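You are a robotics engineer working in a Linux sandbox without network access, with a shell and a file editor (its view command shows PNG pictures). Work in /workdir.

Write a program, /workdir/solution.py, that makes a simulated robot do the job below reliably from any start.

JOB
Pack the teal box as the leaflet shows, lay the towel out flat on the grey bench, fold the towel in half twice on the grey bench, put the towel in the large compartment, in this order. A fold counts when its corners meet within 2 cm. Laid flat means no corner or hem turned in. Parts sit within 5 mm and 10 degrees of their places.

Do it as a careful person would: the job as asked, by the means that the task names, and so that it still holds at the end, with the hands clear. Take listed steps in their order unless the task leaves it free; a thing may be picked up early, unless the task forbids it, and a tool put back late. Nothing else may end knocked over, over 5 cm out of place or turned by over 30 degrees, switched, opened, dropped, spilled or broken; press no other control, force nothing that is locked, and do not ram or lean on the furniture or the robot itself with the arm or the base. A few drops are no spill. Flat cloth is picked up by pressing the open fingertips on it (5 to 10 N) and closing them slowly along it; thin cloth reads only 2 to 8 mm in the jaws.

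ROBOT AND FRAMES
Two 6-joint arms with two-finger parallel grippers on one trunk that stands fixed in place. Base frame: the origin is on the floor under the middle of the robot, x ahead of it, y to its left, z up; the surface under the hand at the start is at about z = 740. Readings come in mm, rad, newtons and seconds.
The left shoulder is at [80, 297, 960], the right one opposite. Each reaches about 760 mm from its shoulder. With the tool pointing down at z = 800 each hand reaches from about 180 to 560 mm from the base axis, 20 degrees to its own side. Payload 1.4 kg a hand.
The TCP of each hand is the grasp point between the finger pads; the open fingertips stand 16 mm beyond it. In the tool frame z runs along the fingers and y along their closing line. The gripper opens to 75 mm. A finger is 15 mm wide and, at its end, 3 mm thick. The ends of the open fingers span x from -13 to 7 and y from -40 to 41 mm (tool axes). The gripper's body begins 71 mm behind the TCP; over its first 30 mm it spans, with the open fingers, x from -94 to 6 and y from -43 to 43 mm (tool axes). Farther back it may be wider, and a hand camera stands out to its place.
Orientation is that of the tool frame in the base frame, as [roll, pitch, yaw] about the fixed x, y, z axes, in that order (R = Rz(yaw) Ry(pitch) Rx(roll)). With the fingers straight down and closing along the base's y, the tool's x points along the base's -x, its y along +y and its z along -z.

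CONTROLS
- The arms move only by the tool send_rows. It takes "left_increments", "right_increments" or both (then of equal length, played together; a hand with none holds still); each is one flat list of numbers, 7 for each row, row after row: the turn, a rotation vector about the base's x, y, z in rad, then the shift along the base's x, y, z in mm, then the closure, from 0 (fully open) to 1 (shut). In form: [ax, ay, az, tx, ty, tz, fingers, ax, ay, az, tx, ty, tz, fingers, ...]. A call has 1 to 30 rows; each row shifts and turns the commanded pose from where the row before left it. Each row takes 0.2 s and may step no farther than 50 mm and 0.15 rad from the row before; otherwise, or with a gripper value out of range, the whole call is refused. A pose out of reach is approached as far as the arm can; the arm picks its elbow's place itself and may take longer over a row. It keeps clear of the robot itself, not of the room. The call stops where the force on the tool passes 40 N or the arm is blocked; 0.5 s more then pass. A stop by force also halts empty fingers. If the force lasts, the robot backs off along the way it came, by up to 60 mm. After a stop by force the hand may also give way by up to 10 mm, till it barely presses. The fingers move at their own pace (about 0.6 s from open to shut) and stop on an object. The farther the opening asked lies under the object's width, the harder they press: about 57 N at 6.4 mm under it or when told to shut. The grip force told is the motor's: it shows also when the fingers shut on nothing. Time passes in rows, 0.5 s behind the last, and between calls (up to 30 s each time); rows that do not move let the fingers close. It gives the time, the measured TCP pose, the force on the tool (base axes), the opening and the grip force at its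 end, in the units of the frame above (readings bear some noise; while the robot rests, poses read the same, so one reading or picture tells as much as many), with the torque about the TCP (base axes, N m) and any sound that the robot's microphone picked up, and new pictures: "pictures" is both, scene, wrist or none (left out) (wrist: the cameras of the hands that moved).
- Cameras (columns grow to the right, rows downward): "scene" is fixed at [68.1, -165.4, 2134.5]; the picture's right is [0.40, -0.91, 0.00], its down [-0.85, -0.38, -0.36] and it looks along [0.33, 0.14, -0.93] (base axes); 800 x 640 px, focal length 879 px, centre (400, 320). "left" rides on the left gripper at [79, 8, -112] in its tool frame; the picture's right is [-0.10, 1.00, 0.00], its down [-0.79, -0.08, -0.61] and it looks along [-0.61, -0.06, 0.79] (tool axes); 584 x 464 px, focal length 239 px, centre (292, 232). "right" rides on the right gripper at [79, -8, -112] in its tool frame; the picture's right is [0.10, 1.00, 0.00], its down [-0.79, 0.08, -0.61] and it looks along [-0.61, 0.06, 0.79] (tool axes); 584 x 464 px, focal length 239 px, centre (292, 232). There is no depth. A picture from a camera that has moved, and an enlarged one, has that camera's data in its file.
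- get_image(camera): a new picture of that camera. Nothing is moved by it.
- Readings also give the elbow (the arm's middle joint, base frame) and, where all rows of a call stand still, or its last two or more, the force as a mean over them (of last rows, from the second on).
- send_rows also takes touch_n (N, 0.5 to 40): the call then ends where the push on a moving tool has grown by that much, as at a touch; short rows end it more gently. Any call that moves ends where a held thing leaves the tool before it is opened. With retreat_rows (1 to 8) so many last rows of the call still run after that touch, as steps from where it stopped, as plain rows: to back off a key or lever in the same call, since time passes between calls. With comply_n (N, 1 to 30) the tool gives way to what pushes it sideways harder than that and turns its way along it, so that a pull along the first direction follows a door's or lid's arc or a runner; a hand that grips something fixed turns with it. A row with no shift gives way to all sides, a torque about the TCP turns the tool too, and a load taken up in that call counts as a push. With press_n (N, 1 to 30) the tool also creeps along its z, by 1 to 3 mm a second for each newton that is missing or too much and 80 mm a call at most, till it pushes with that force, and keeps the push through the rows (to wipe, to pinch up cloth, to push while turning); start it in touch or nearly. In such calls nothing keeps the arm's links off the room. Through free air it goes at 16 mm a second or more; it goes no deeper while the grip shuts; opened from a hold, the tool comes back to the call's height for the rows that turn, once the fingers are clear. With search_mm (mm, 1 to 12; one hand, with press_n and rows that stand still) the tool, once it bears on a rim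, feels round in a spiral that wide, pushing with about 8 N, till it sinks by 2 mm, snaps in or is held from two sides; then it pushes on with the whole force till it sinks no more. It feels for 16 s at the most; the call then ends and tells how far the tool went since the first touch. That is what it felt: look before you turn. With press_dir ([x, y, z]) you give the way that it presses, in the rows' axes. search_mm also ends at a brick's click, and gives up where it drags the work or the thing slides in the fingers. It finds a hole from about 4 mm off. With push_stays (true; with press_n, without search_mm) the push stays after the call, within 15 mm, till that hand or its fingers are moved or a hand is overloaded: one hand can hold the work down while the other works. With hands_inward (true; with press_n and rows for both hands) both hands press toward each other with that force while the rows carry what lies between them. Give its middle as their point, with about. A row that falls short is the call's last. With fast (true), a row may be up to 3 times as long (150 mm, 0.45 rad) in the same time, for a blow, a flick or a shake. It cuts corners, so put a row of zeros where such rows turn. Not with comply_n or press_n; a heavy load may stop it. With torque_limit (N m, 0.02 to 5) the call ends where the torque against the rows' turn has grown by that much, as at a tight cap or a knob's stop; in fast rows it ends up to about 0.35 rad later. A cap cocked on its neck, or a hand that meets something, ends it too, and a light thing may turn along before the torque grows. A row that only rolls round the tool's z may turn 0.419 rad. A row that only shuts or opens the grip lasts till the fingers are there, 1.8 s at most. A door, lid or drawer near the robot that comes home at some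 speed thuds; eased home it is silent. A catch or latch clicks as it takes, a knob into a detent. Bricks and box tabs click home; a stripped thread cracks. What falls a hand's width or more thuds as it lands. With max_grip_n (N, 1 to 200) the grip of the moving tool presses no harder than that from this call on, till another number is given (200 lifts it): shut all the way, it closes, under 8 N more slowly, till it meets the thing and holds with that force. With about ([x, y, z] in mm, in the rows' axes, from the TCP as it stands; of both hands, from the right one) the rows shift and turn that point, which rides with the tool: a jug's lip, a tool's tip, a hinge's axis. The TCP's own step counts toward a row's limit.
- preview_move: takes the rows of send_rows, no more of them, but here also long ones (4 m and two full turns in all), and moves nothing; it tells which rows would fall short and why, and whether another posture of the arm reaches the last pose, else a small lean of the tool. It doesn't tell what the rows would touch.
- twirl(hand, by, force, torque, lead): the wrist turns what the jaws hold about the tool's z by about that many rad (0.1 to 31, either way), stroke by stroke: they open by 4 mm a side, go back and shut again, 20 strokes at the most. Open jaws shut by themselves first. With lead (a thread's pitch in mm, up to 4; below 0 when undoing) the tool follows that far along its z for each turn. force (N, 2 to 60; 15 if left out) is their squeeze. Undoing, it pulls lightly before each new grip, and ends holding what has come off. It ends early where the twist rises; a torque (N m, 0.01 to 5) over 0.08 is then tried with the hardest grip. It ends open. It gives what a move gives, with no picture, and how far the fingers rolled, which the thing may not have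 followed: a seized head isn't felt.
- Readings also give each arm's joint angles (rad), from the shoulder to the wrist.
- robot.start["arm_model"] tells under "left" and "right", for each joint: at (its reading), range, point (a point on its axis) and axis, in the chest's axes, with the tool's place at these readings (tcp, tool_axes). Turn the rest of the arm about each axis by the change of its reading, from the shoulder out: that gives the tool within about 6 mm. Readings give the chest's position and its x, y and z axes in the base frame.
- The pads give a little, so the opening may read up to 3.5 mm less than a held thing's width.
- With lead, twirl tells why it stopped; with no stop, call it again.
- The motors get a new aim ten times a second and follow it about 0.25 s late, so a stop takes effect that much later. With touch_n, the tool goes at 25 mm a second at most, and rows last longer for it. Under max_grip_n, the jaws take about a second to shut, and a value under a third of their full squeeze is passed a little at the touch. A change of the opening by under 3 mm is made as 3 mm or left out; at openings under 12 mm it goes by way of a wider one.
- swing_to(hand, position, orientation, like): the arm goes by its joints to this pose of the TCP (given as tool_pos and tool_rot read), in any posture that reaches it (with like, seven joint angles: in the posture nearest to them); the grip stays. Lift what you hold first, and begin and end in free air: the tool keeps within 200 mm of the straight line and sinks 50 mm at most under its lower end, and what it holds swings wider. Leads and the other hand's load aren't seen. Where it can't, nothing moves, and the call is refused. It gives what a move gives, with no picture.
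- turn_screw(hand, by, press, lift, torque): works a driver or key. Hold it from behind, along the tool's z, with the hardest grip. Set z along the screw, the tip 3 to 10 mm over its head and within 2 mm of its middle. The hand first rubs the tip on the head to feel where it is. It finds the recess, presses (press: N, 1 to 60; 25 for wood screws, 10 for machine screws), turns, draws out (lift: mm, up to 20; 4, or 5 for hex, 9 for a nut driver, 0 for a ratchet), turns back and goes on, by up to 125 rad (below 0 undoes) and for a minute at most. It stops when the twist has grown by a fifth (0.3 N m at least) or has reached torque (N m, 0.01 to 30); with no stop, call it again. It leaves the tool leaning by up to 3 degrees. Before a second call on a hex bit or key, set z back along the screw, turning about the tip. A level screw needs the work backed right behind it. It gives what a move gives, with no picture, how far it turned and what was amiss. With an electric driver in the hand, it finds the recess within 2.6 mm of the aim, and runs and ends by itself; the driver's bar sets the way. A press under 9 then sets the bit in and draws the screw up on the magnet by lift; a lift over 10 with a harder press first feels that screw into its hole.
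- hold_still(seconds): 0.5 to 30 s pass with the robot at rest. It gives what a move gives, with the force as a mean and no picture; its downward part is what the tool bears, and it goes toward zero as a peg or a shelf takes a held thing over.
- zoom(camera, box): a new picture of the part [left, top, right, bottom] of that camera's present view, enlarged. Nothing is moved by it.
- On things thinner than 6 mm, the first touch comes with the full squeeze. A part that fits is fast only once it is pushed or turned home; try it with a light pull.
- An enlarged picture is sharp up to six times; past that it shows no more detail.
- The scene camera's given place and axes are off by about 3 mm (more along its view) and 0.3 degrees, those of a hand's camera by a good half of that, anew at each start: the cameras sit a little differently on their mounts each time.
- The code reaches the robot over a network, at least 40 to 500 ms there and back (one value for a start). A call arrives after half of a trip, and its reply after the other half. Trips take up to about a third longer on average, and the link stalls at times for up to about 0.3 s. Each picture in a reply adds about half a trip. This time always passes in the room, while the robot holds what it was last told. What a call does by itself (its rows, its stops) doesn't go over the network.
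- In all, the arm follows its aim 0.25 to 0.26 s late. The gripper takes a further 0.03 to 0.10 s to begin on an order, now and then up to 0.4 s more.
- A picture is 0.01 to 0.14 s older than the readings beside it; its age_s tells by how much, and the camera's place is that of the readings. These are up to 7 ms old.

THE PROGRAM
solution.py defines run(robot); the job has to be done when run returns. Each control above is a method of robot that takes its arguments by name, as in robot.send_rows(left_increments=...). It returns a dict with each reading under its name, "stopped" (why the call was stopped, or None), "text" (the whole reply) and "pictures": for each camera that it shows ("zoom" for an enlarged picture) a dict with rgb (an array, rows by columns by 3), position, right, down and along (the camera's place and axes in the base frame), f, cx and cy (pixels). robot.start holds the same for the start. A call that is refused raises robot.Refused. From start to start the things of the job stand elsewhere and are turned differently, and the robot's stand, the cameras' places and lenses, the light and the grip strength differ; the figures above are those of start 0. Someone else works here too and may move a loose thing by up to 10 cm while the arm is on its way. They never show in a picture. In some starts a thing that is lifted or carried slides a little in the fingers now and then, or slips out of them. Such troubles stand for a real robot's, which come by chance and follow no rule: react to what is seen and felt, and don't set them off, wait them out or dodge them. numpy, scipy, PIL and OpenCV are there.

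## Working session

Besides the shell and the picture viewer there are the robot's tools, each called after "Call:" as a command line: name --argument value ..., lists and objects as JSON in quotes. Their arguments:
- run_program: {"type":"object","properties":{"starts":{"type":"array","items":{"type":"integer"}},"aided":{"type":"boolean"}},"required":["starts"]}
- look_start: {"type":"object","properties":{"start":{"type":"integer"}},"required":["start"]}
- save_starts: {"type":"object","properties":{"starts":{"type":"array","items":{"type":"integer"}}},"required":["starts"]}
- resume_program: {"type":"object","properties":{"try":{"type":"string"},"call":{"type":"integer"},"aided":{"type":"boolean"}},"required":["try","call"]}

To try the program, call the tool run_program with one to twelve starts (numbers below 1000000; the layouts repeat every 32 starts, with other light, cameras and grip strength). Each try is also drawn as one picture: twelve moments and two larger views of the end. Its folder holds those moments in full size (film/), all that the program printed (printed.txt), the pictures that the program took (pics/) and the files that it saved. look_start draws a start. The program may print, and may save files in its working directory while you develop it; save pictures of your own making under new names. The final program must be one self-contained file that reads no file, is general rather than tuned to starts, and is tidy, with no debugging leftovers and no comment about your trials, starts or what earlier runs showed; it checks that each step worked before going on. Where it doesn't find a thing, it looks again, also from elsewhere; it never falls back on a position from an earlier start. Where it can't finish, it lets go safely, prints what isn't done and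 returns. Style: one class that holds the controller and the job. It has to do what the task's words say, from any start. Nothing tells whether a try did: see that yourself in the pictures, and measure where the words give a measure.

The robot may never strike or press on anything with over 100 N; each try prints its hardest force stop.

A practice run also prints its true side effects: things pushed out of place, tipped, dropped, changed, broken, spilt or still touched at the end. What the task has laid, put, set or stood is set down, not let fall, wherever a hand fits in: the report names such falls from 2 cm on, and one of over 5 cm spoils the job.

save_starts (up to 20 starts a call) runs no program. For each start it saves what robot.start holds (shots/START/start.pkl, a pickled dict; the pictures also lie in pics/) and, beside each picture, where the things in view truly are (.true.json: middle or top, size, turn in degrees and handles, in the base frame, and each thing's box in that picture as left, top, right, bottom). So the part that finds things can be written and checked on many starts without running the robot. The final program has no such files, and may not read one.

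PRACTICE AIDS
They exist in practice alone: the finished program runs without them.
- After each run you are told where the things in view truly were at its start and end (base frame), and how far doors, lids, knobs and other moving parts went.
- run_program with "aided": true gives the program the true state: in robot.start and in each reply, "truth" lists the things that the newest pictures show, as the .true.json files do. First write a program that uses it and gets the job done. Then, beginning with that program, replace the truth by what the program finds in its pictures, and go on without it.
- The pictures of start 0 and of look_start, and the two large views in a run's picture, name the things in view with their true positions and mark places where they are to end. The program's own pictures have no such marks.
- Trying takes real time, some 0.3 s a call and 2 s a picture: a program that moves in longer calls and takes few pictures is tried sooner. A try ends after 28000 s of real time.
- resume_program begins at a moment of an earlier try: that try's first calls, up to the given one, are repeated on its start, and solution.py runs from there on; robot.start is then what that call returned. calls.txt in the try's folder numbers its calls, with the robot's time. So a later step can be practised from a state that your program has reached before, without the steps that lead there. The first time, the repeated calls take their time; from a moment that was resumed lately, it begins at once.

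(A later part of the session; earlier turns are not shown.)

```bash
cd /workdir; cat src/c_vis.py src/d_plan.py
```

```text
# ---------------------------------------------------------------- pictures

def white_balance(rgb):
    """Gains that turn the picture's prevailing greys into a neutral mid grey."""
    pixels = rgb[::3, ::3].reshape(-1, 3).astype(float)
    pixels = pixels[(pixels.min(1) > 0.6 * np.median(pixels)) & (pixels.max(1) < 250)] + 1
    tints = np.log(pixels / pixels.mean(1, keepdims=True))
    tint = np.median(tints, 0)
    for _ in range(3):
        distance = np.linalg.norm(tints - tint, axis=1)
        tint = np.median(tints[distance <= np.percentile(distance, 50)], 0)
    return 115 / np.median(pixels.mean(1)) / np.exp(tint)


def make_view(picture, gains=None):
    gains = white_balance(picture['rgb']) if gains is None else gains
    u, _, vt = np.linalg.svd(np.array([picture['right'], picture['down'], picture['along']]).T)
    image = cv2.GaussianBlur((picture['rgb'] * gains).astype(np.float32), (0, 0), 0.7)
    return Record(image=image, gains=gains, pose=pose(picture['position'], u @ vt), channels={},
                  focal=picture['f'], centre=np.array([picture['cx'], picture['cy']]) - 0.5,
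                  size=np.array(image.shape[1::-1]), riders=[])


def ride(view, blocks):
    """Note blocks that move with the camera and hide a part of its picture."""
    view.riders += [(np.linalg.inv(view.pose) @ frame, *rest) for frame, *rest in blocks]


def project(view, points):
    local = (points - view.pose[:3, 3]) @ view.pose[:3, :3]
    return view.centre + view.focal * local[..., :2] / np.maximum(local[..., 2:], 1.0)


def cast(view, pixels, z):
    """Where the rays through these pixels meet the level z."""
    slopes = (np.asarray(pixels, float) - view.centre) / view.focal
    rays = np.concatenate([slopes, np.ones_like(slopes[..., :1])], -1) @ view.pose[:3, :3].T
    return view.pose[:3, 3] + rays * (z - view.pose[2, 3]) / rays[..., 2:]


def sample(image, pixels, border=cv2.BORDER_REPLICATE):
    pixels = pixels.astype(np.float32)
    return cv2.remap(image, pixels[..., 0], pixels[..., 1], cv2.INTER_LINEAR, borderMode=border)


def top_view(view, image, corner, shape, cell, z):
    """The image as seen from straight above at level z; rows run along x, columns along y."""
    rows, columns = np.indices(shape)
    points = np.stack([corner[0] + rows * cell, corner[1] + columns * cell, np.full(shape, z)], -1)
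    return sample(image, project(view, points), cv2.BORDER_CONSTANT)


def tints(image):
    logs = np.log(np.maximum(image, 0) + 4)
    return logs[..., [0, 2]] - logs[..., [1]]


def likeness(view, colour):
    """From 0 to 1, how well each pixel matches the colour, whatever its shade."""
    if 'tints' not in view.channels:
        view.channels['tints'] = tints(view.image)
    tint = view.channels['tints']
    if colour == 'white':
        light = view.image.mean(2)
        around = np.minimum(cv2.blur(light, (int(view.focal / 15) | 1,) * 2), 115)
        return (np.clip(2 - np.linalg.norm(tint, axis=2) / 0.06, 0, 1)
                * np.clip((light / around - 1) / 0.25, 0, 1))
    wanted = np.array(COLOURS[colour], np.float32)
    depth = np.linalg.norm(wanted)
    share = tint @ wanted / depth ** 2
    off = np.abs(tint @ (wanted[::-1] * np.float32([1, -1]))) / depth
    return (np.clip((share - 0.35) / 0.25, 0, 1) * np.clip((1.7 - share) / 0.3, 0, 1)
            * np.clip(2 - off / (0.025 + 0.08 * depth), 0, 1))


def contrast(view, colour):
    """A linear mix of the picture's channels in which the colour stands out from grey."""
    if colour not in view.channels:
        if colour == 'white':
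            mix = np.full(3, 0.17)
        else:
            mix = np.exp(np.insert(COLOURS[colour], 1, 0))
            mix = unit(mix - mix.mean()) * (2.0 if colour == 'cream' else 1.3)
            mix -= 0.15 * (colour in ('red', 'green', 'blue', 'purple'))
        view.channels[colour] = view.image @ mix.astype(np.float32)
    return view.channels[colour]


def find_steps(image, pixels, normals, reach):
    """Offset and height of the best rise of the image along each normal."""
    offsets = np.arange(-reach - 1.5, reach + 1.6, 0.5)
    tangents = normals[:, ::-1] * (-1, 1)
    profile = sum(sample(image, (pixels + k * tangents)[:, None]
                         + offsets[None, :, None] * normals[:, None]) for k in (-1.5, 0, 1.5)) / 3
    rise, offsets = profile[:, 4:] - profile[:, :-4], offsets[2:-2]
    best = np.argmax(rise * np.exp(-0.5 * (offsets / reach) ** 2), 1).clip(1, len(offsets) - 2)
    before, peak, after = (rise[np.arange(len(best)), best + k] for k in (-1, 0, 1))
    between = np.clip(0.5 * (before - after) / np.minimum(before - 2 * peak + after, -1e-6), -1, 1)
    return offsets[best] + 0.5 * between, peak


def edge_errors(view, thing, blocks, reach):
    """For the thing's edge points in sight: offset in pixels, weight, and slopes.

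    The slopes are those against a nudge and against the bloom of each group of edges.
    """
    eye, axes = view.pose[:3, 3], view.pose[:3, :3]
    blocks = [*blocks, plate_block(), *((view.pose @ frame, *rest) for frame, *rest in view.riders)]
    found = [np.zeros((0, 10))]
    for bloom, (points, directions, colour) in zip(np.eye(2), outlines(thing, view)):
        pixels, depths = project(view, points), (points - eye) @ axes[:, 2]
        seen = (depths > 20) & (pixels > 3).all(1) & (pixels < view.size - 4).all(1)
        seen &= ~hidden(points, eye, blocks)
        if not seen.any():
            continue
        points, pixels, depths = points[seen], pixels[seen], depths[seen]
        normals = unit(project(view, points + directions[seen]) - pixels)[:, ::-1] * (1, -1)
        offsets, heights = find_steps(contrast(view, colour), pixels, normals, reach)
        slopes = np.c_[normals * view.focal, -(normals * (pixels - view.centre)).sum(1)]
        slopes = slopes / depths[:, None] @ axes.T
        found.append(np.c_[offsets, np.clip((heights - 1.5) / 3, 0, 1),
                           np.cross(points - thing.pose[:3, 3], slopes), slopes,
                           np.tile(bloom, (len(points), 1))])
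    found = np.vstack(found)
    return found[:, 0], found[:, 1], found[:, 2:]


def spread(tilt, yaw, shift, height):
    """Covariance of a pose, from its standard deviations in degrees and mm."""
    return np.diag([tilt * DEG, tilt * DEG, yaw * DEG, shift, shift, height]) ** 2


BLOOM = 0.4
EXACT, SHOVED = spread(0.003, 0.003, 0.01, 0.01), spread(0.01, 1.0, 3.5, 0.01)
JUST_GRIPPED, CARRIED = spread(0.5, 1.5, 1.5, 0.3), spread(0.5, 0.7, 0.35, 2.5)


def register(view, things, spreads, camera_spread=EXACT, blocks=(), reach=10, tries=1):
    """Fit the camera's pose and the things' poses to the edges in the picture.

    Things that are seated move with the box, if that comes first in the list.
    Returns the camera's step and covariance, the things' new poses, and for each thing how many
    edge points should be in sight and which share of them is where the fit puts it.
    """
    size = 6 + 8 * len(things)
    covariance, links = np.eye(size) * BLOOM ** 2, np.eye(size)
    slots = [np.arange(6 + 8 * i, 14 + 8 * i) for i in range(len(things))]
    covariance[:6, :6] = camera_spread
    for thing, slot, block in zip(things, slots, spreads):
        covariance[np.ix_(slot[:6], slot[:6])] = block
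        if thing.seated and things[0].kind == 'box':
            inside = np.linalg.inv(things[0].pose) @ thing.pose
            links[slot[:6], 6:12] = jacobian(lambda step: nudged(things[0].pose, step) @ inside,
                                             np.zeros(6))
    covariance = links @ covariance @ links.T
    prior, scatter = np.linalg.inv(covariance), np.linalg.cholesky(covariance)
    random, best = np.random.default_rng(0), None
    for attempt in range(tries):
        x = scatter @ random.standard_normal(size) * (attempt > 0)
        for radius in np.geomspace(reach, 2, 7):
            moved = Record(**{**vars(view), 'pose': nudged(view.pose, x[:6])})
            bodies = [new_thing(thing.name, thing.kind, nudged(thing.pose, x[slot[:6]]))
                      for thing, slot in zip(things, slots)]
            errors = []
            for body, slot in zip(bodies, slots):
                others = [b for other in bodies if other is not body for b in solid_blocks(other)]
                offsets, weights, slopes = edge_errors(moved, body, others + list(blocks), radius)
                rows, shifts = np.zeros((len(offsets), size)), slopes[:, 3:6]
                lever = body.pose[:3, 3] - moved.pose[:3, 3]
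                rows[:, slot] = slopes
                rows[:, :6] = -np.c_[slopes[:, :3] + np.cross(lever, shifts), shifts]
                errors.append((offsets - slopes[:, 6:] @ x[slot[6:]], weights, rows))
            offsets, weights, rows = (np.concatenate(part) for part in zip(*errors))
            step = np.zeros(size)
            for _ in range(4):
                trust = 0.4 * weights / (1 + ((offsets - rows @ step) / (radius / 3)) ** 2)
                information = prior + rows.T @ (rows * trust[:, None])
                step = np.linalg.solve(information, rows.T @ (trust * offsets) - prior @ x)
            x = x + step
        hits = np.array([(w * (np.abs(o - r @ step) < 1.2)).sum() for o, w, r in errors])
        counts = np.array([len(o) for o, _, _ in errors])
        score = hits.sum() - 0.3 * counts.sum() - x @ prior @ x
        if best is None or score > best.score:
            best = Record(score=score, step=x[:6], covariance=np.linalg.inv(information)[:6, :6],
                          poses=[nudged(t.pose, x[slot[:6]]) for t, slot in zip(things, slots)],
                          counts=counts, shares=hits / np.maximum(counts, 1))
    return best


def match_outline(top, corner, cell, draw, yaws):
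    """Score, place and yaw at which the pattern that draw(frame) makes best fits a top view."""
    best = (-1.0, None, None)
    for yaw in yaws:
        pattern = draw(level_pose(0, 0, 0, yaw))
        scores = cv2.matchTemplate(top, pattern, cv2.TM_CCOEFF) / (pattern.var() * pattern.size)
        cells = np.array(np.unravel_index(np.argmax(scores), scores.shape))
        if scores.max() > best[0]:
            best = (scores.max(), corner + (cells + np.array(pattern.shape) // 2) * cell, yaw)
    return best


def paint(layers, frame, cell):
    """A top view of polygons with grey values, just large enough to hold the first."""
    half = (np.abs(transform(frame, layers[0][0])[:, :2]).max(0) / cell).astype(int) + 1
    canvas = np.zeros(2 * half + 1, np.float32)
    for polygon, value in layers:
        cells = transform(frame, polygon)[:, :2] / cell + half
        cv2.fillConvexPoly(canvas, np.int32(cells[:, ::-1] * 16), value, shift=4)
    return canvas


def detect_box(view):
    corner, cell, (length, width, height) = np.array([60.0, -250.0]), 3.0, BOX_SIZE
    top = top_view(view, likeness(view, 'teal'), corner, (260, 320), cell, BENCH + height)
    layers = [(rectangle(0, 0, length + 2 * grow, width + 2 * grow, 0), value)
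              for grow, value in ((14, 0.0), (4, 1.0), (-7, 0.0))]
    score, place, yaw = match_outline(top, corner, cell, lambda frame: paint(layers, frame, cell),
                                      np.arange(-40, 41, 4) * DEG)
    return score, level_pose(*place, BENCH, yaw)


def detect_inlay(view, level):
    corner, cell, (length, width, height) = np.array([100.0, -450.0]), 2.5, SIZES['inlay']
    top = np.log(top_view(view, view.image.mean(2), corner, (310, 460), cell, level + height) + 30)
    top = np.clip((top - cv2.GaussianBlur(top, (0, 0), 12)) / 0.15, -1, 1)
    layers = [(rectangle(0, 0, length + 8, width + 8, 0), 0.0),
              (rectangle(0, 0, length - 2, width - 2, 0), 1.0)]
    layers += [(rectangle(x, y, *(np.array(HOLE_SIZES[kind]) - 2), 0), -1.0)
               for kind, x, y in LEAFLET.values()]
    score, place, yaw = match_outline(top, corner, cell, lambda frame: paint(layers, frame, cell),
                                      np.arange(0, 360, 5) * DEG)
    return score, level_pose(*place, level + height / 2, yaw)


def resting_poses(kind):
    """The ways a part can rest, as poses over a point of the surface; upright ones first."""
    x, y, z = np.array(SIZES[kind]) / 2
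    on_side = pose((0, 0, x), rotation((0, np.pi / 2, 0)))
    if kind == 'bottle':
        ways = [(pose((0, 0, z)), [0]), (on_side, range(0, 360, 15))]
    else:
        on_end = pose((0, 0, y), rotation((np.pi / 2, 0, 0)))
        ways = [(way, range(0, 180, 15)) for way in (pose((0, 0, z)), on_side, on_end)]
    return [level_pose(0, 0, 0, yaw * DEG) @ way for way, yaws in ways for yaw in yaws]


def part_pattern(view, kind, frame, radius):
    """Masks of a part's body, its cap or band and its surroundings, centred on its middle."""
    def fill(points, value):
        pixels = project(view, transform(frame, points)) - project(view, frame[:3, 3]) + radius
        cv2.fillConvexPoly(labels, cv2.convexHull(np.int32(pixels * 16)), value, shift=4)

    labels = np.zeros((2 * radius + 1,) * 2, np.uint8)
    eye = transform(np.linalg.inv(frame), view.pose[:3, 3])
    if kind == 'bottle':
        layers = [(body_points(kind), 1), (cap_points(), 2)]
        layers = layers if eye[2] > 0 else layers[::-1]
    else:
        x, _, z = np.array(SIZES[kind]) / 2
        layers = [(body_points(kind), 1),
                  (block_corners((np.sign(eye[0]) * x, 0, 0), (0, BAND, z - 1)), 2),
                  (block_corners((0, 0, np.sign(eye[2]) * z), (x - 1, BAND, 0)), 2)]
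    for points, value in layers:
        fill(points, value)
    border = cv2.dilate(labels, np.ones((radius // 6 * 2 + 1,) * 2, np.uint8)) > 0
    masks = [labels == 1, labels == 2, border & (labels == 0)]
    return [mask.astype(np.float32) / max(mask.sum(), 1) for mask in masks]


def detect_part(view, thing, support):
    """Score and pose of the best match of a bottle or soap; support(x, y) is the level there."""
    body = likeness(view, thing.name)
    mark = likeness(view, 'white' if thing.kind == 'bottle' else 'gold')
    solid = cv2.morphologyEx(np.uint8(body > 0.5), cv2.MORPH_OPEN, np.ones((3, 3), np.uint8))
    count, _, stats, centres = cv2.connectedComponentsWithStats(
        cv2.dilate(solid, np.ones((7, 7), np.uint8)))
    best = (0.0, None)
    for i in 1 + np.argsort(-stats[1:, 4])[:12]:
        spot = cast(view, centres[i], BENCH + 25)
        level = support(*spot[:2])
        if level is None:
            continue
        radius = int(46 * view.focal / np.linalg.norm(spot - view.pose[:3, 3]))
        low = np.maximum(stats[i, :2] - radius, 0)
        window = np.s_[low[1]:stats[i, 1] + stats[i, 3] + radius,
                       low[0]:stats[i, 0] + stats[i, 2] + radius]
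        for way in resting_poses(thing.kind):
            masks = part_pattern(view, thing.kind, shifted(way, (*spot[:2], level)), radius)
            inside, marked, around = (
                cv2.filter2D(image[window], -1, mask, borderType=cv2.BORDER_CONSTANT)
                for image, mask in zip((body, mark, body), masks))
            if thing.kind == 'bottle':
                scores = (inside - around) * (0.75 + 0.25 * marked)
            else:
                scores = (inside - 0.7 * around) * (0.3 + 0.7 * marked)
            scores -= 0.1 * (way[2, 2] < 0.5)
            if scores.max() > best[0]:
                pixel = np.unravel_index(np.argmax(scores), scores.shape)[::-1] + low
                best = (scores.max(), pose(cast(view, pixel, level + way[2, 3]), way[:3, :3]))
    return best


def cloth_map(view, colour, things):
    """Where on the map of the bench cloth of this colour lies."""
    seen = top_view(view, likeness(view, colour), MAP_CORNER, MAP_SHAPE, MAP_CELL, BENCH + 15)
    _, labels, stats, _ = cv2.connectedComponentsWithStats(np.uint8(seen > 0.3))
    return (labels > 0) & (stats[labels, 4] * MAP_CELL ** 2 > 6000)


# ---------------------------------------------------------------- planning

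def grasps(kind):
    """Ways to hold a thing: the tool's pose in its frame, the width met and a cost."""
    found = []
    if kind == 'inlay':
        webs = [(21.5, 0, 0, 18), (21.5, 47, 0, 18), (21.5, -47, 0, 18), (-21.5, 31.5, 0, 18),
                (-21.5, -31.5, 0, 18), (-0.5, 70.5, 90, 15), (-0.5, -70.5, 90, 15)]
        for (x, y, yaw, width), flip, tilt in itertools.product(webs, (0, 180), range(-10, 56, 5)):
            depth = np.interp(tilt, (30, 55), (11, 6.5))
            tip = transform(level_pose(x, y, 10 - depth, (yaw + flip) * DEG),
                            (0.22 * tilt - 2.7, 0, 0))
            tool = tool_pose(tip, (yaw + flip) * DEG, tilt * DEG) @ pose((0, 0, -16))
            found.append((tool, width, abs(y) / 60 + ((tilt - 15) / 22) ** 2))
    else:
        sides = [(0, 26)] if kind == 'bottle' else [(0, 42), (90, 24)]
        for (yaw, width), tilt in itertools.product(sides, range(-105, 106, 5)):
            height, back = (9, 7) if kind == 'bottle' else (11, 9)
            tool = tool_pose(UP * height, yaw * DEG, tilt * DEG) @ pose((0, 0, -back))
            found.append((tool, width, min(((tilt - 5) / 35) ** 2, 2.0)))
    return [Record(tool=tool, width=width, cost=cost) for tool, width, cost in found]


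def symmetries(kind):
    """The turns that leave a thing looking the same."""
    if kind == 'bottle':
        return np.array([level_pose(0, 0, 0, yaw * DEG) for yaw in range(0, 360, 15)])
    flips = [np.pi * axis for axis in np.eye(3)] if kind == 'soap' else []
    return np.array([pose(turn=rotation(turn)) for turn in [np.zeros(3), *flips]])


def map_cells(points):
    return (np.asarray(points)[..., :2] - MAP_CORNER) / MAP_CELL


def heights_at(heights, points):
    cells = np.clip(np.rint(map_cells(points)).astype(int), 0, np.array(MAP_SHAPE) - 1)
    return heights[cells[..., 0], cells[..., 1]]


def grown(heights, margin):
    size = 2 * round(margin / MAP_CELL) + 1
    return cv2.dilate(heights, cv2.getStructuringElement(cv2.MORPH_ELLIPSE, (size, size)))


def footprint(points):
    mask = np.zeros(MAP_SHAPE, np.uint8)
    cells = np.int32(map_cells(points)[:, ::-1] * 16)
    return cv2.fillConvexPoly(mask, cv2.convexHull(cells), 1, shift=4) > 0


def height_map(things, cloth, but=None):
    """Heights of cloth and of the things; a slope keeps the hands off what stands behind."""
    x = np.indices(MAP_SHAPE)[0] * MAP_CELL + MAP_CORNER[0]
    behind = max(thing.pose[0, 3] + (170 if thing.kind == 'box' else 50) for thing in things)
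    inward = cv2.distanceTransform(np.uint8(cloth), cv2.DIST_L2, 3) * MAP_CELL
    heights = BENCH + np.maximum(2 * (x - behind), np.clip(inward - 12, 0, 50))
    for thing in things:
        for frame, centre, half in solid_blocks(thing) if thing is not but else []:
            corners = transform(frame, block_corners(centre, half))
            heights = np.maximum(heights, footprint(corners) * corners[:, 2].max())
    return heights.astype(np.float32)


def lift_of(tools):
    """The shift from a grasp to the pose above it; it leads away from the robot's plate."""
    forward_share = np.clip((PLATE_FRONT + 75 - tools[..., 0, 3]) / 100, 0, 0.6)
    return HOVER * np.stack([forward_share, 0 * forward_share, 0 * forward_share + 1], -1)


def grasp_costs(arm, states, kind, options, maps, spare):
    """For each resting pose and grasp the cost, and the symmetric twin of the pose that has it."""
    twins = np.array(states)[:, None] @ symmetries(kind)
    costs = np.full((len(states), len(options), twins.shape[1]), np.inf)
    for j, grasp in enumerate(options):
        tools = twins @ grasp.tool
        where = np.nonzero((np.abs(tools[..., 2, 1]) < 0.35) & (tools[..., 2, 2] < -0.4))
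        tools = tools[where]
        above = tools.copy()
        above[:, :3, 3] += lift_of(tools)
        q = joints_for(arm, tools)
        room = np.minimum(slack(arm, q), slack(arm, joints_for(arm, above)))
        keep = room > 2.5 * DEG
        tools, q, room = tools[keep], q[keep], room[keep]
        points = hand_points(grasp.width + spare) @ tools[:, :3, :3].transpose(0, 2, 1)
        points += tools[:, None, :3, 3]
        cost = (np.clip(1 - room / (9 * DEG), 0, 1) ** 2 * 3 + (q[:, 5] / 2.5) ** 2
                + (q[:, 4] - np.pi / 2) ** 2 + 8 * np.abs(tools[:, 2, 1]))
        by_plate = (points[..., 2] > PLATE_BOTTOM) & (points[..., 2] < PLATE_TOP + 20)
        ahead = np.where(by_plate, points[..., 0] - arm.errors[6] - PLATE_FRONT, np.inf).min(1)
        cost += np.where(ahead < 0, np.inf, np.clip(2 - ahead / 12, 0, 2))
        for heights, lowest, price in maps:
            cost += np.where((points[..., 2] - heights_at(heights, points)).min(1) < lowest, price, 0)
        costs[where[0][keep], j, where[1][keep]] = cost
    return costs.min(2), twins[np.arange(len(states))[:, None], costs.argmin(2)]


def cheapest_route(costs, extras, goal):
    """The moves (column, from, to) to the goal from any state before it; costs is state by column."""
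    totals, routes = np.full(len(costs), np.inf), {state: [] for state in range(goal)}
    totals[:goal] = 0
    for _ in range(4):
        leaving = totals[:, None] + costs
        sources = leaving.argmin(0)
        arriving = leaving.min(0) + costs + extras
        earlier = dict(routes)
        for state in np.nonzero(arriving.min(1) < totals)[0]:
            column = arriving[state].argmin()
            routes[state] = earlier[sources[column]] + [(column, sources[column], state)]
        totals = np.minimum(totals, arriving.min(1))
    return totals[goal], routes.get(goal)
```

```bash
cd /workdir; cat src/e_ctl.py src/f_see.py
```

```text
class Setback(Exception):
    """A step did not go as meant; the job looks at the bench again and goes on from there."""


class GiftPacker:
    def __init__(self, robot):
        self.robot, start = robot, robot.start
        self.things = {name: new_thing(name, name) for name in ('box', 'inlay')}
        self.things.update({name: new_thing(name, entry[0]) for name, entry in LEAFLET.items()})
        self.box, self.inlay = self.things['box'], self.things['inlay']
        self.scene = make_view(start['pictures']['scene'])
        self.cloth, self.ground = np.zeros((2, *MAP_SHAPE), bool)
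        self.arms = {}
        for hand in HANDS:
            arm = measure_arm(start['arm_model'][hand], np.array(start['chest position']))
            vars(arm).update(hand=hand, errors=np.zeros(12), doubt=np.diag(ARM_DOUBT ** 2),
                             residual=pose(), lag=FRICTION_LAG.copy(), opening=OPEN, held=None)
            self.arms[hand] = arm
        self.read(start)
        for hand, arm in self.arms.items():
            arm.command = arm.q
            camera = make_view(start['pictures'][hand]).pose
            arm.mount = np.linalg.inv(forward(arm, arm.q)) @ camera

    # ------------------------------------------------------------ moving

    def read(self, reply):
        self.reply = reply
        for hand, arm in self.arms.items():
            roll, pitch, yaw = reply[hand + '_tool_rot']
            turn = rotation(UP * yaw) @ rotation((0, pitch, 0)) @ rotation((roll, 0, 0))
            arm.q = inverse(arm, pose(reply[hand + '_tool_pos'], turn))
            arm.width = reply[hand + '_width']

    @staticmethod
    def modelled_tool(arm, errors):
        q = arm.q + errors[:6] - give(arm.command - arm.q)
        return shifted(forward(arm, q), errors[6:9])

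    def tool(self, arm):
        """Where the tool truly is."""
        return self.modelled_tool(arm, arm.errors) @ arm.residual

    def anchor(self, arm):
        """Make the commanded pose known again, by commanding the pose that is read."""
        arm.command = arm.q
        with contextlib.suppress(self.robot.Refused):
            self.read(self.robot.swing_to(
                hand=arm.hand, position=self.reply[arm.hand + '_tool_pos'],
                orientation=self.reply[arm.hand + '_tool_rot'],
                like=self.reply[arm.hand + '_joint angles']))

    @staticmethod
    def commands(arm, path):
        """Joint commands that run ahead of a path of true poses by what friction holds back."""
        q, commands = arm.q, []
        lead = np.clip(arm.command - q, -arm.lag - DEG, arm.lag + DEG)
        for wanted in joints_for(arm, np.array(path) @ np.linalg.inv(arm.residual)):
            step = wanted + give(lead) - q
            moving = np.abs(step) > STEADY
            loaded = lead * np.sign(step) > 0.5 * arm.lag
            far = np.minimum(np.abs(step) / (3 * DEG), 1)
            fresh = np.sign(step) * arm.lag * (0.85 + 0.15 * far)
            lead = lead + moving * np.where(loaded, far, 1) * (fresh - lead)
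            q = np.where(moving, wanted + give(lead), q)
            commands.append(q + lead)
        return commands

    def rows(self, commands, rest=0):
        """The increments for each hand that play these joint commands together."""
        count = max(len(steps) for steps in commands.values())
        rows = {hand: [] for hand in commands}
        for i in range(count + rest):
            pairs = {}
            for hand, steps in commands.items():
                arm = self.arms[hand]
                steps = [arm.command, *steps]
                pairs[hand] = [forward(arm, steps[min(k, len(steps) - 1)]) for k in (i, i + 1)]
            ways = {hand: gap(after, before) for hand, (before, after) in pairs.items()}
            parts = 1 + int(max(max(np.linalg.norm(way[:3]) / 0.148, np.linalg.norm(way[3:]) / 49.5)
                                for way in ways.values()))
            for hand, way in ways.items():
                rows[hand] += [[*way / parts, 1 - self.arms[hand].opening / OPEN]] * parts
        return {hand: np.array(listed) for hand, listed in rows.items()}

    def drive(self, commands, rest=0, **options):
        rows = self.rows(commands, rest)
        before = {hand: self.arms[hand].q for hand in rows}
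        for first in range(0, max(len(listed) for listed in rows.values()), 30):
            self.read(self.robot.send_rows(
                **{hand + '_increments': listed[first:first + 30].ravel().tolist()
                   for hand, listed in rows.items()}, **options))
            if self.reply['stopped'] or any('reach' in key for key in self.reply):
                self.note('stop', self.reply['stopped'], [(k, v) for k, v in self.reply.items() if 'reach' in k])  #dbg
                trouble = self.reply['stopped']
                for hand, steps in commands.items():
                    arm = self.arms[hand]
                    self.anchor(arm)
                    if np.linalg.norm(gap(forward(arm, steps[-1]), forward(arm, arm.q))[3:]) > 25:
                        trouble = trouble or 'out of reach'
                if trouble:
                    raise Setback(f'the arm was stopped: {trouble}')
                return
        for hand, steps in commands.items():
            arm = self.arms[hand]
            last = steps[-1] - (steps[-3] if len(steps) > 2 else before[hand])
            arm.command = steps[-1]
            lead = (arm.command - arm.q) * np.sign(last)
            sound = (np.abs(last) > DEG) & (np.abs(arm.q - before[hand]) > 3 * DEG) & (rest > 0)
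            arm.lag += 0.15 * sound * np.clip(lead - arm.lag, -0.4 * DEG, 0.4 * DEG)
            self.trace.append((hand, self.reply['t'], len(steps), arm.command, arm.q, arm.lag.copy(), self.reply[hand + '_ft_force']))  #dbg

    def move(self, paths, rest=1, **options):
        """Take the tools along paths of true poses, given by hand."""
        self.drive({hand: self.commands(self.arms[hand], path) for hand, path in paths.items()},
                   rest, **options)

    def set_fingers(self, openings, rest=0, **options):
        for hand, opening in openings.items():
            self.arms[hand].opening = float(np.clip(opening, 0, OPEN))
        self.drive({hand: [self.arms[hand].command] for hand in openings}, rest, **options)

    def glide(self, arm, target, step=12.0):
        self.move({arm.hand: line(self.tool(arm), target, step)})

    def approach(self, arm, target, tolerance, point=(0, 0, 0), back=12 * UP, tries=4):
        """Come down until a point that rides with the tool is right over its place.

        Friction makes the tool miss alike each time, so it comes again, aiming off by that much.
        Returns this offset.
        """
        offset = np.zeros(3)
        for attempt in range(tries):
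            if attempt:
                self.move({arm.hand: line(self.tool(arm), shifted(target, offset + back), 8)}, 0)
            self.glide(arm, shifted(target, offset), 6)
            error = transform(target, point) - transform(self.tool(arm), point)
            self.note('approach', error)  #dbg
            offset = offset + 0.6 * error
            if np.linalg.norm(error * (1, 1, 0.4)) < tolerance:
                break
        return offset

    def route(self, arm, target, start=None):
        """A path to the target that rises first, crosses above the things and then comes down."""
        start = self.tool(arm) if start is None else start
        ends = [shifted(end, UP * max(TRAVEL_HEIGHT - end[2, 3], 0)) for end in (start, target)]
        a, b = joints_for(arm, ends)
        path, last = line(start, ends[0], 25), ends[0]
        for share in np.linspace(0, 1, 120)[1:-1]:
            tool = shifted(forward(arm, a + share * (b - a) + arm.errors[:6]), arm.errors[6:9])
            tool[2, 3] = max(tool[2, 3], TRAVEL_HEIGHT)
            tool[0, 3] = min(tool[0, 3], max(ends[0][0, 3], ends[1][0, 3], 450))
            if len(line(last, tool, 36, 0.105)) > 1:
                path.append(last := tool)
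        return path + [ends[1]] + line(ends[1], target, 20)

    def travel(self, targets):
        for hand in targets:
            self.arms[hand].residual = pose()
        self.move({hand: self.route(self.arms[hand], target) for hand, target in targets.items()})

    def park(self, hands=HANDS):
        """Swing the arms out to the sides, clear of the scene camera's view of the work."""
        targets = {}
        for hand in hands:
            arm = self.arms[hand]
            yaw = np.sign(arm.base[1]) * 75 * DEG
            spot = transform(level_pose(*arm.base[:2], 0, yaw), (300, 0, 960))
            if np.linalg.norm(self.tool(arm)[:3, 3] - spot) > 60:
                targets[hand] = tool_pose(spot, yaw, 10 * DEG)
        if targets:
            self.travel(targets)

    def feasible(self, arm, path):
        """Whether the robot itself finds every pose of the path in reach."""
        poses = [forward(arm, q) for q in [arm.command, *joints_for(arm, path)]]
        rows = [value for before, after in zip(poses, poses[1:])
                for value in (*gap(after, before), 1 - arm.opening / OPEN)]
        reply = self.robot.preview_move(**{arm.hand + '_increments': [float(v) for v in rows]})
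        self.note('preview', reply['text'][:400])  #dbg
        return 'fall short' not in reply['text']

    trace = []  #dbg
    def note(self, *words):  #dbg
        with open('log.txt', 'a') as f:  #dbg
            print(f"{self.reply['t']:.0f}", *[np.round(w, 2) if isinstance(w, (np.ndarray, float, np.floating)) or (isinstance(w, list) and w and isinstance(w[0], float)) else w for w in words], file=f)  #dbg

    # ------------------------------------------------------------ seeing

    def scene_view(self, points=None):
        """A picture of the scene camera, enlarged so that it just holds the points."""
        if points is None:
            self.scene = make_view(self.robot.get_image(camera='scene')['pictures']['scene'])
            return self.scene
        pixels, whole = project(self.scene, points), self.scene.size
        size = whole * np.clip(((pixels.max(0) - pixels.min(0)) / whole).max(), 1 / 6, 1)
        low = np.clip((pixels.max(0) + pixels.min(0) - size) / 2, 0, whole - size)
        reply = self.robot.zoom(camera='scene', box=[int(round(v)) for v in (*low, *(low + size))])
        return make_view(reply['pictures']['zoom'], self.scene.gains)

    def known(self, but=None):
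        return [thing for thing in self.things.values() if thing.pose is not None and thing is not but]

    def relocate(self, thing, frame):
        """Note a thing's new pose; what is seated in it goes along."""
        for other in self.known(thing):
            if other.seated and thing in (self.box, self.inlay):
                other.pose = frame @ np.linalg.inv(thing.pose) @ other.pose
        thing.pose = frame

    def support(self, x, y):
        """The level that a part rests on at this place, or None off the bench."""
        local = transform(np.linalg.inv(self.box.pose), (x, y, BENCH))
        if local[1] > BOX_SIZE[1] / 2 + 60 or not PLATE_FRONT - 30 < x < self.box.pose[0, 3] + 300:
            return None
        if (np.abs(local[:2]) > np.array(BOX_SIZE[:2]) / 2).any():
            return BENCH
        return BENCH + FLOOR + SIZES['inlay'][2] * (self.inlay.seated and local[0] > DIVIDER_X)

    def track(self, view, thing, frame, doubt, tries=1):
        """Fit a thing near the given pose; returns the share of its edges found, and its pose."""
        blocks = [block for other in self.known(thing) for block in solid_blocks(other)]
        reach = np.clip(8 * view.focal / np.linalg.norm(frame[:3, 3] - view.pose[:3, 3]), 5, 14)
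        fit = register(view, [new_thing(thing.name, thing.kind, frame)], [doubt], blocks=blocks,
                       reach=reach, tries=tries)
        self.note('track', thing.name, fit.counts[0], fit.shares[0], fit.poses[0][:3, 3], gap(fit.poses[0], frame)[3:])  #dbg
        return fit.shares[0] * (fit.counts[0] >= 25), fit.poses[0]

    def sightings(self, view, thing):
        """Fits of a thing in a picture: where it was, then where it may have got to."""
        if thing.pose is not None:
            yield self.track(view, thing, thing.pose, spread(0.01, 2, 2, 0.01))
        if thing.kind == 'box':
            score, frame = detect_box(view)
        elif thing.kind == 'inlay':
            score, frame = max((detect_inlay(view, BENCH + lift) for lift in (0, BOX_SIZE[2])),
                               key=lambda match: match[0])
        else:
            score, frame = detect_part(view, thing, self.support)
        self.note('find', thing.name, float(score))  #dbg
        if score > (0.4 if thing.kind == 'inlay' else 0.1):
            yield self.track(view, thing, frame, spread(0.01, 5, 4, 0.01), 3)
            share, frame = self.track(view, thing, frame, spread(15, 8, 6, 10), 25)
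            yield share - 0.15, frame

    def find(self, view, thing):
        """Look for a thing in a picture, and note its pose if it is there."""
        best, found = 0.4 if thing.kind in ('box', 'inlay') else 0.55, None
        for share, frame in self.sightings(view, thing):
            if share > best:
                best, found = share + 0.05, frame
            if best > 0.85:
                break
        if found is not None and thing.pose is None:
            thing.pose = found
        elif found is not None:
            self.relocate(thing, found)
        return found is not None

    def confirm(self, view, thing):
        """Whether the picture shows a thing in its place."""
        if thing is self.box or not (thing is self.inlay or self.inlay.seated):
            return False
        share, frame = self.track(view, thing, self.goal(thing), spread(0.01, 1, 1, 0.01))
        if share > (0.5 if thing.seated else 0.8):
            thing.pose, thing.seated = frame, True
        return share > (0.5 if thing.seated else 0.8)

    def survey(self):
        """With the arms aside, find where everything is now."""
        self.park()
        if self.box.pose is None and not self.find(self.scene_view(), self.box):
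            raise Setback('the teal box is not in sight')
        area = block_corners((55, -170, 30), (245, 290, 30))
        view = self.scene_view(transform(self.box.pose, area))
        lost = []
        for thing in self.things.values():
            if not self.confirm(view, thing) and not self.find(view, thing):
                lost += [] if thing.seated else [thing]
            elif thing.seated:
                thing.seated = self.is_seated(thing)
        if lost:
            whole = self.scene_view()
            lost = [thing for thing in lost if not self.find(whole, thing)]
        if self.box in lost:
            raise Setback('the teal box is not in sight')
        for thing in lost:
            thing.pose = None
        self.cloth = cloth_map(view, 'towel', self.known())
        self.ground |= footprint(np.vstack([
            transform(frame, block_corners(centre, half)) for thing in self.known()
            for frame, centre, half in solid_blocks(thing)]))

    def camera(self, arm, errors):
        return self.modelled_tool(arm, errors) @ pose(errors[9:]) @ arm.mount

    def hand_view(self, arm):
        reply = self.robot.get_image(camera=arm.hand)
        view = make_view(reply['pictures'][arm.hand])
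        self.truth = reply.get('truth')  #dbg
        view.pose = self.tool(arm) @ pose(arm.errors[9:]) @ arm.mount
        ride(view, hand_blocks(self.tool(arm), arm.width))
        return view

    def look(self, arm, loose=None, learn=False, tries=1):
        """Correct the tool's pose by what its camera sees, and the poses of the loose things.

        Returns the picture and, for each thing in it, the share of its edges that was found.
        """
        view, loose = self.hand_view(arm), loose or {}
        if arm.held:
            self.see_hold(arm, view)
        view.pose = self.camera(arm, arm.errors)
        slopes = jacobian(lambda errors: self.camera(arm, errors), arm.errors)
        doubt = slopes @ arm.doubt @ slopes.T + spread(0.3, 0.3, 1.0, 0.8)
        things = self.known(arm.held and arm.held.thing)
        spreads = [loose.get(thing.name, spread(0.01, 0.15, 0.4, 0.01) if thing.kind in ('box', 'inlay')
                             else spread(0.3, 1.5, 0.7, 0.5)) for thing in things]
        for tries in (tries, tries + 8):
            fit = register(view, things, spreads, doubt, reach=8 if tries == 1 else 14, tries=tries)
            if (fit.shares > 0.45)[fit.counts >= 25].all():
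                break
        shares = {thing.name: share for thing, share, count in zip(things, fit.shares, fit.counts)
                  if count >= 25}
        self.note('look', arm.hand, fit.step / np.r_[DEG, DEG, DEG, 1, 1, 1], {t.name: (int(c), round(float(s), 2)) for t, s, c in zip(things, fit.shares, fit.counts) if c})  #dbg
        if fit.shares @ fit.counts < max(0.4 * fit.counts.sum(), 50):
            return view, {}
        view.pose = nudged(view.pose, fit.step)
        if learn:
            gain = arm.doubt @ slopes.T @ np.linalg.inv(doubt)
            arm.errors = arm.errors + gain @ fit.step
            arm.doubt = arm.doubt - gain @ (doubt - fit.covariance) @ gain.T
        tool = view.pose @ np.linalg.inv(pose(arm.errors[9:]) @ arm.mount)
        arm.residual = np.linalg.inv(self.modelled_tool(arm, arm.errors)) @ tool
        for thing, frame in zip(things, fit.poses):
            if thing.name in loose and shares.get(thing.name, 0) > 0.3:
                self.relocate(thing, frame)
        if arm.held:
            arm.held.thing.pose = tool @ arm.held.pose
        self.overlay(view, self.known())  #dbg
        return view, shares

    def overlay(self, view, things):  #dbg
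        import os, pickle; os.makedirs('ov', exist_ok=True)  #dbg
        name = f"ov/{self.reply['t']:06.1f}"  #dbg
        T = {t['name'].split()[0]: t for t in self.truth or [] if t['name'].endswith(('bottle', 'soap', 'inlay'))}  #dbg
        for a in self.arms.values():  #dbg
            if a.held and a.held.thing.name in T and 'foam' in T and self.inlay.seated:  #dbg
                h = a.held.thing; self.note('TRUE', h.name, h.pose[:3, 3] - self.inlay.pose[:3, 3] - np.subtract(T[h.name]['centre'], T['foam']['centre']), T[h.name]['centre'][2], T[h.name]['tilt'], np.degrees(np.arccos(abs(h.pose[2, 2]))))  #dbg
        im = cv2.resize(np.uint8(np.clip(view.image[:, :, ::-1] * 1.15, 0, 255)), None, fx=2, fy=2)  #dbg
        for t in things:  #dbg
            blocks = [b for o in things if o is not t for b in solid_blocks(o)] + [(view.pose @ f, c, h) for f, c, h in view.riders[:7]]  #dbg
            for p, d, c in outlines(t, view):  #dbg
                for u in project(view, p[~hidden(p, view.pose[:3, 3], blocks)]):  #dbg
                    if np.abs(u).max() < 2000: cv2.circle(im, tuple(np.int32(u * 32 + 8)), 12, (0, 255, 255), -1, shift=4)  #dbg
        cv2.imwrite(name + '.jpg', im)  #dbg

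    def see_hold(self, arm, view):
        """Measure how the held thing sits in the fingers; it may have slid."""
        held, tool = arm.held, self.tool(arm)
        if abs(arm.width - held.width) > 6:
            raise Setback(f'the {held.thing.name} slipped out of the fingers')
        thing = new_thing(held.thing.name, held.thing.kind, tool @ held.expected)
        blocks = [block for other in self.known(held.thing) for block in solid_blocks(other)]
        fit = register(view, [thing], [held.doubt], blocks=blocks)
        self.note('hold', fit.counts[0], fit.shares[0], gap(fit.poses[0], thing.pose) / np.r_[DEG, DEG, DEG, 1, 1, 1], arm.width)  #dbg
        if fit.shares[0] < 0.6:
            swivel = np.r_[tool[:3, 1], np.cross(tool[:3, 1], thing.pose[:3, 3] - tool[:3, 3])]
            loose = held.doubt + np.outer(swivel, swivel) * (9 * DEG) ** 2 + spread(0, 0, 0, 7)
            slid = register(view, [thing], [loose], blocks=blocks, tries=14)
            self.note('slid?', slid.counts[0], slid.shares[0], gap(slid.poses[0], thing.pose) / np.r_[DEG, DEG, DEG, 1, 1, 1], slid.score, fit.score)  #dbg
            if slid.shares[0] > max(fit.shares[0] + 0.25, 0.55) and slid.score > fit.score + 15:
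                fit, held.expected = slid, np.linalg.inv(tool) @ slid.poses[0]
        if fit.shares[0] > 0.4:
            held.pose = np.linalg.inv(tool) @ fit.poses[0]
        thing.pose = tool @ held.pose
        ride(view, [(frame, centre, np.add(half, 1.5)) for frame, centre, half in solid_blocks(thing)])

    def lookouts(self, arm, spots):
        """Tool poses, in reach and above everything, from which the camera sees one of the spots."""
        found = []
        for spot, turn, tilt in itertools.product(spots, range(-60, 61, 30), (-10, 10, 30, 45)):
            yaw = heading(spot - arm.base) + turn * DEG
            sight = tool_pose((0, 0, 0), yaw, (tilt + 20) * DEG)[:3, 2]
            tool = tool_pose(spot, yaw, tilt * DEG)
            tool = shifted(tool, -270 * sight - tool[:3, :3] @ arm.mount[:3, 3])
            tool[2, 3] = max(tool[2, 3], TRAVEL_HEIGHT + 10)
            if (PLATE_FRONT + 100 < tool[0, 3] < self.box.pose[0, 3] + 150
                    and slack(arm, joints_for(arm, tool)) > 8 * DEG):
                found.append(tool)
        return found

    def calibrate(self, arm, pictures=5):
        """Learn how far the arm's readings are off, from the poses where that is least known."""
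        def doubt_at(tool):
            posed = Record(**{**vars(arm), 'q': joints_for(arm, tool), 'command': joints_for(arm, tool)})
            slopes = jacobian(lambda errors: self.camera(posed, errors), arm.errors)
            return np.diag(slopes @ arm.doubt @ slopes.T) @ np.repeat([150 ** 2, 1], 3)

        def in_sight(tool):
            view = Record(pose=tool @ arm.mount, focal=1.0, centre=np.zeros(2))
            slopes = project(view, marks)
            return np.sum((np.abs(slopes[:, 0]) < 1.1) & (-0.9 < slopes[:, 1]) & (slopes[:, 1] < -0.15)
                          & (np.linalg.norm(marks - view.pose[:3, 3], axis=1) < 450))

        marks = [thing.pose[:3, 3] for thing in self.known() if thing is not self.box]
        marks = np.vstack([marks, transform(self.box.pose, along_outline(
            rectangle(0, 0, *BOX_SIZE), 100)[0])])
        tools = sorted(self.lookouts(arm, marks), key=in_sight, reverse=True)
        tools = [tool for tool in tools if in_sight(tool) >= 0.4 * in_sight(tools[0])]
        learned = 0
        for _ in range(min(pictures + 4, len(tools))):
            choice = np.argmax([doubt_at(tool) for tool in tools]) if learned else 0
            self.travel({arm.hand: tools.pop(choice)})
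            learned += bool(self.look(arm, learn=True, tries=(16, 4, 2, 1)[min(learned, 3)])[1])
            self.note('errors', arm.errors / np.r_[[DEG] * 6, [1] * 6], np.sqrt(np.diag(arm.doubt)) / np.r_[[DEG] * 6, [1] * 6])  #dbg
            if learned == pictures:
                break
        if not learned:
            raise Setback(f'the {arm.hand} hand camera does not find the box')
        self.park()
```

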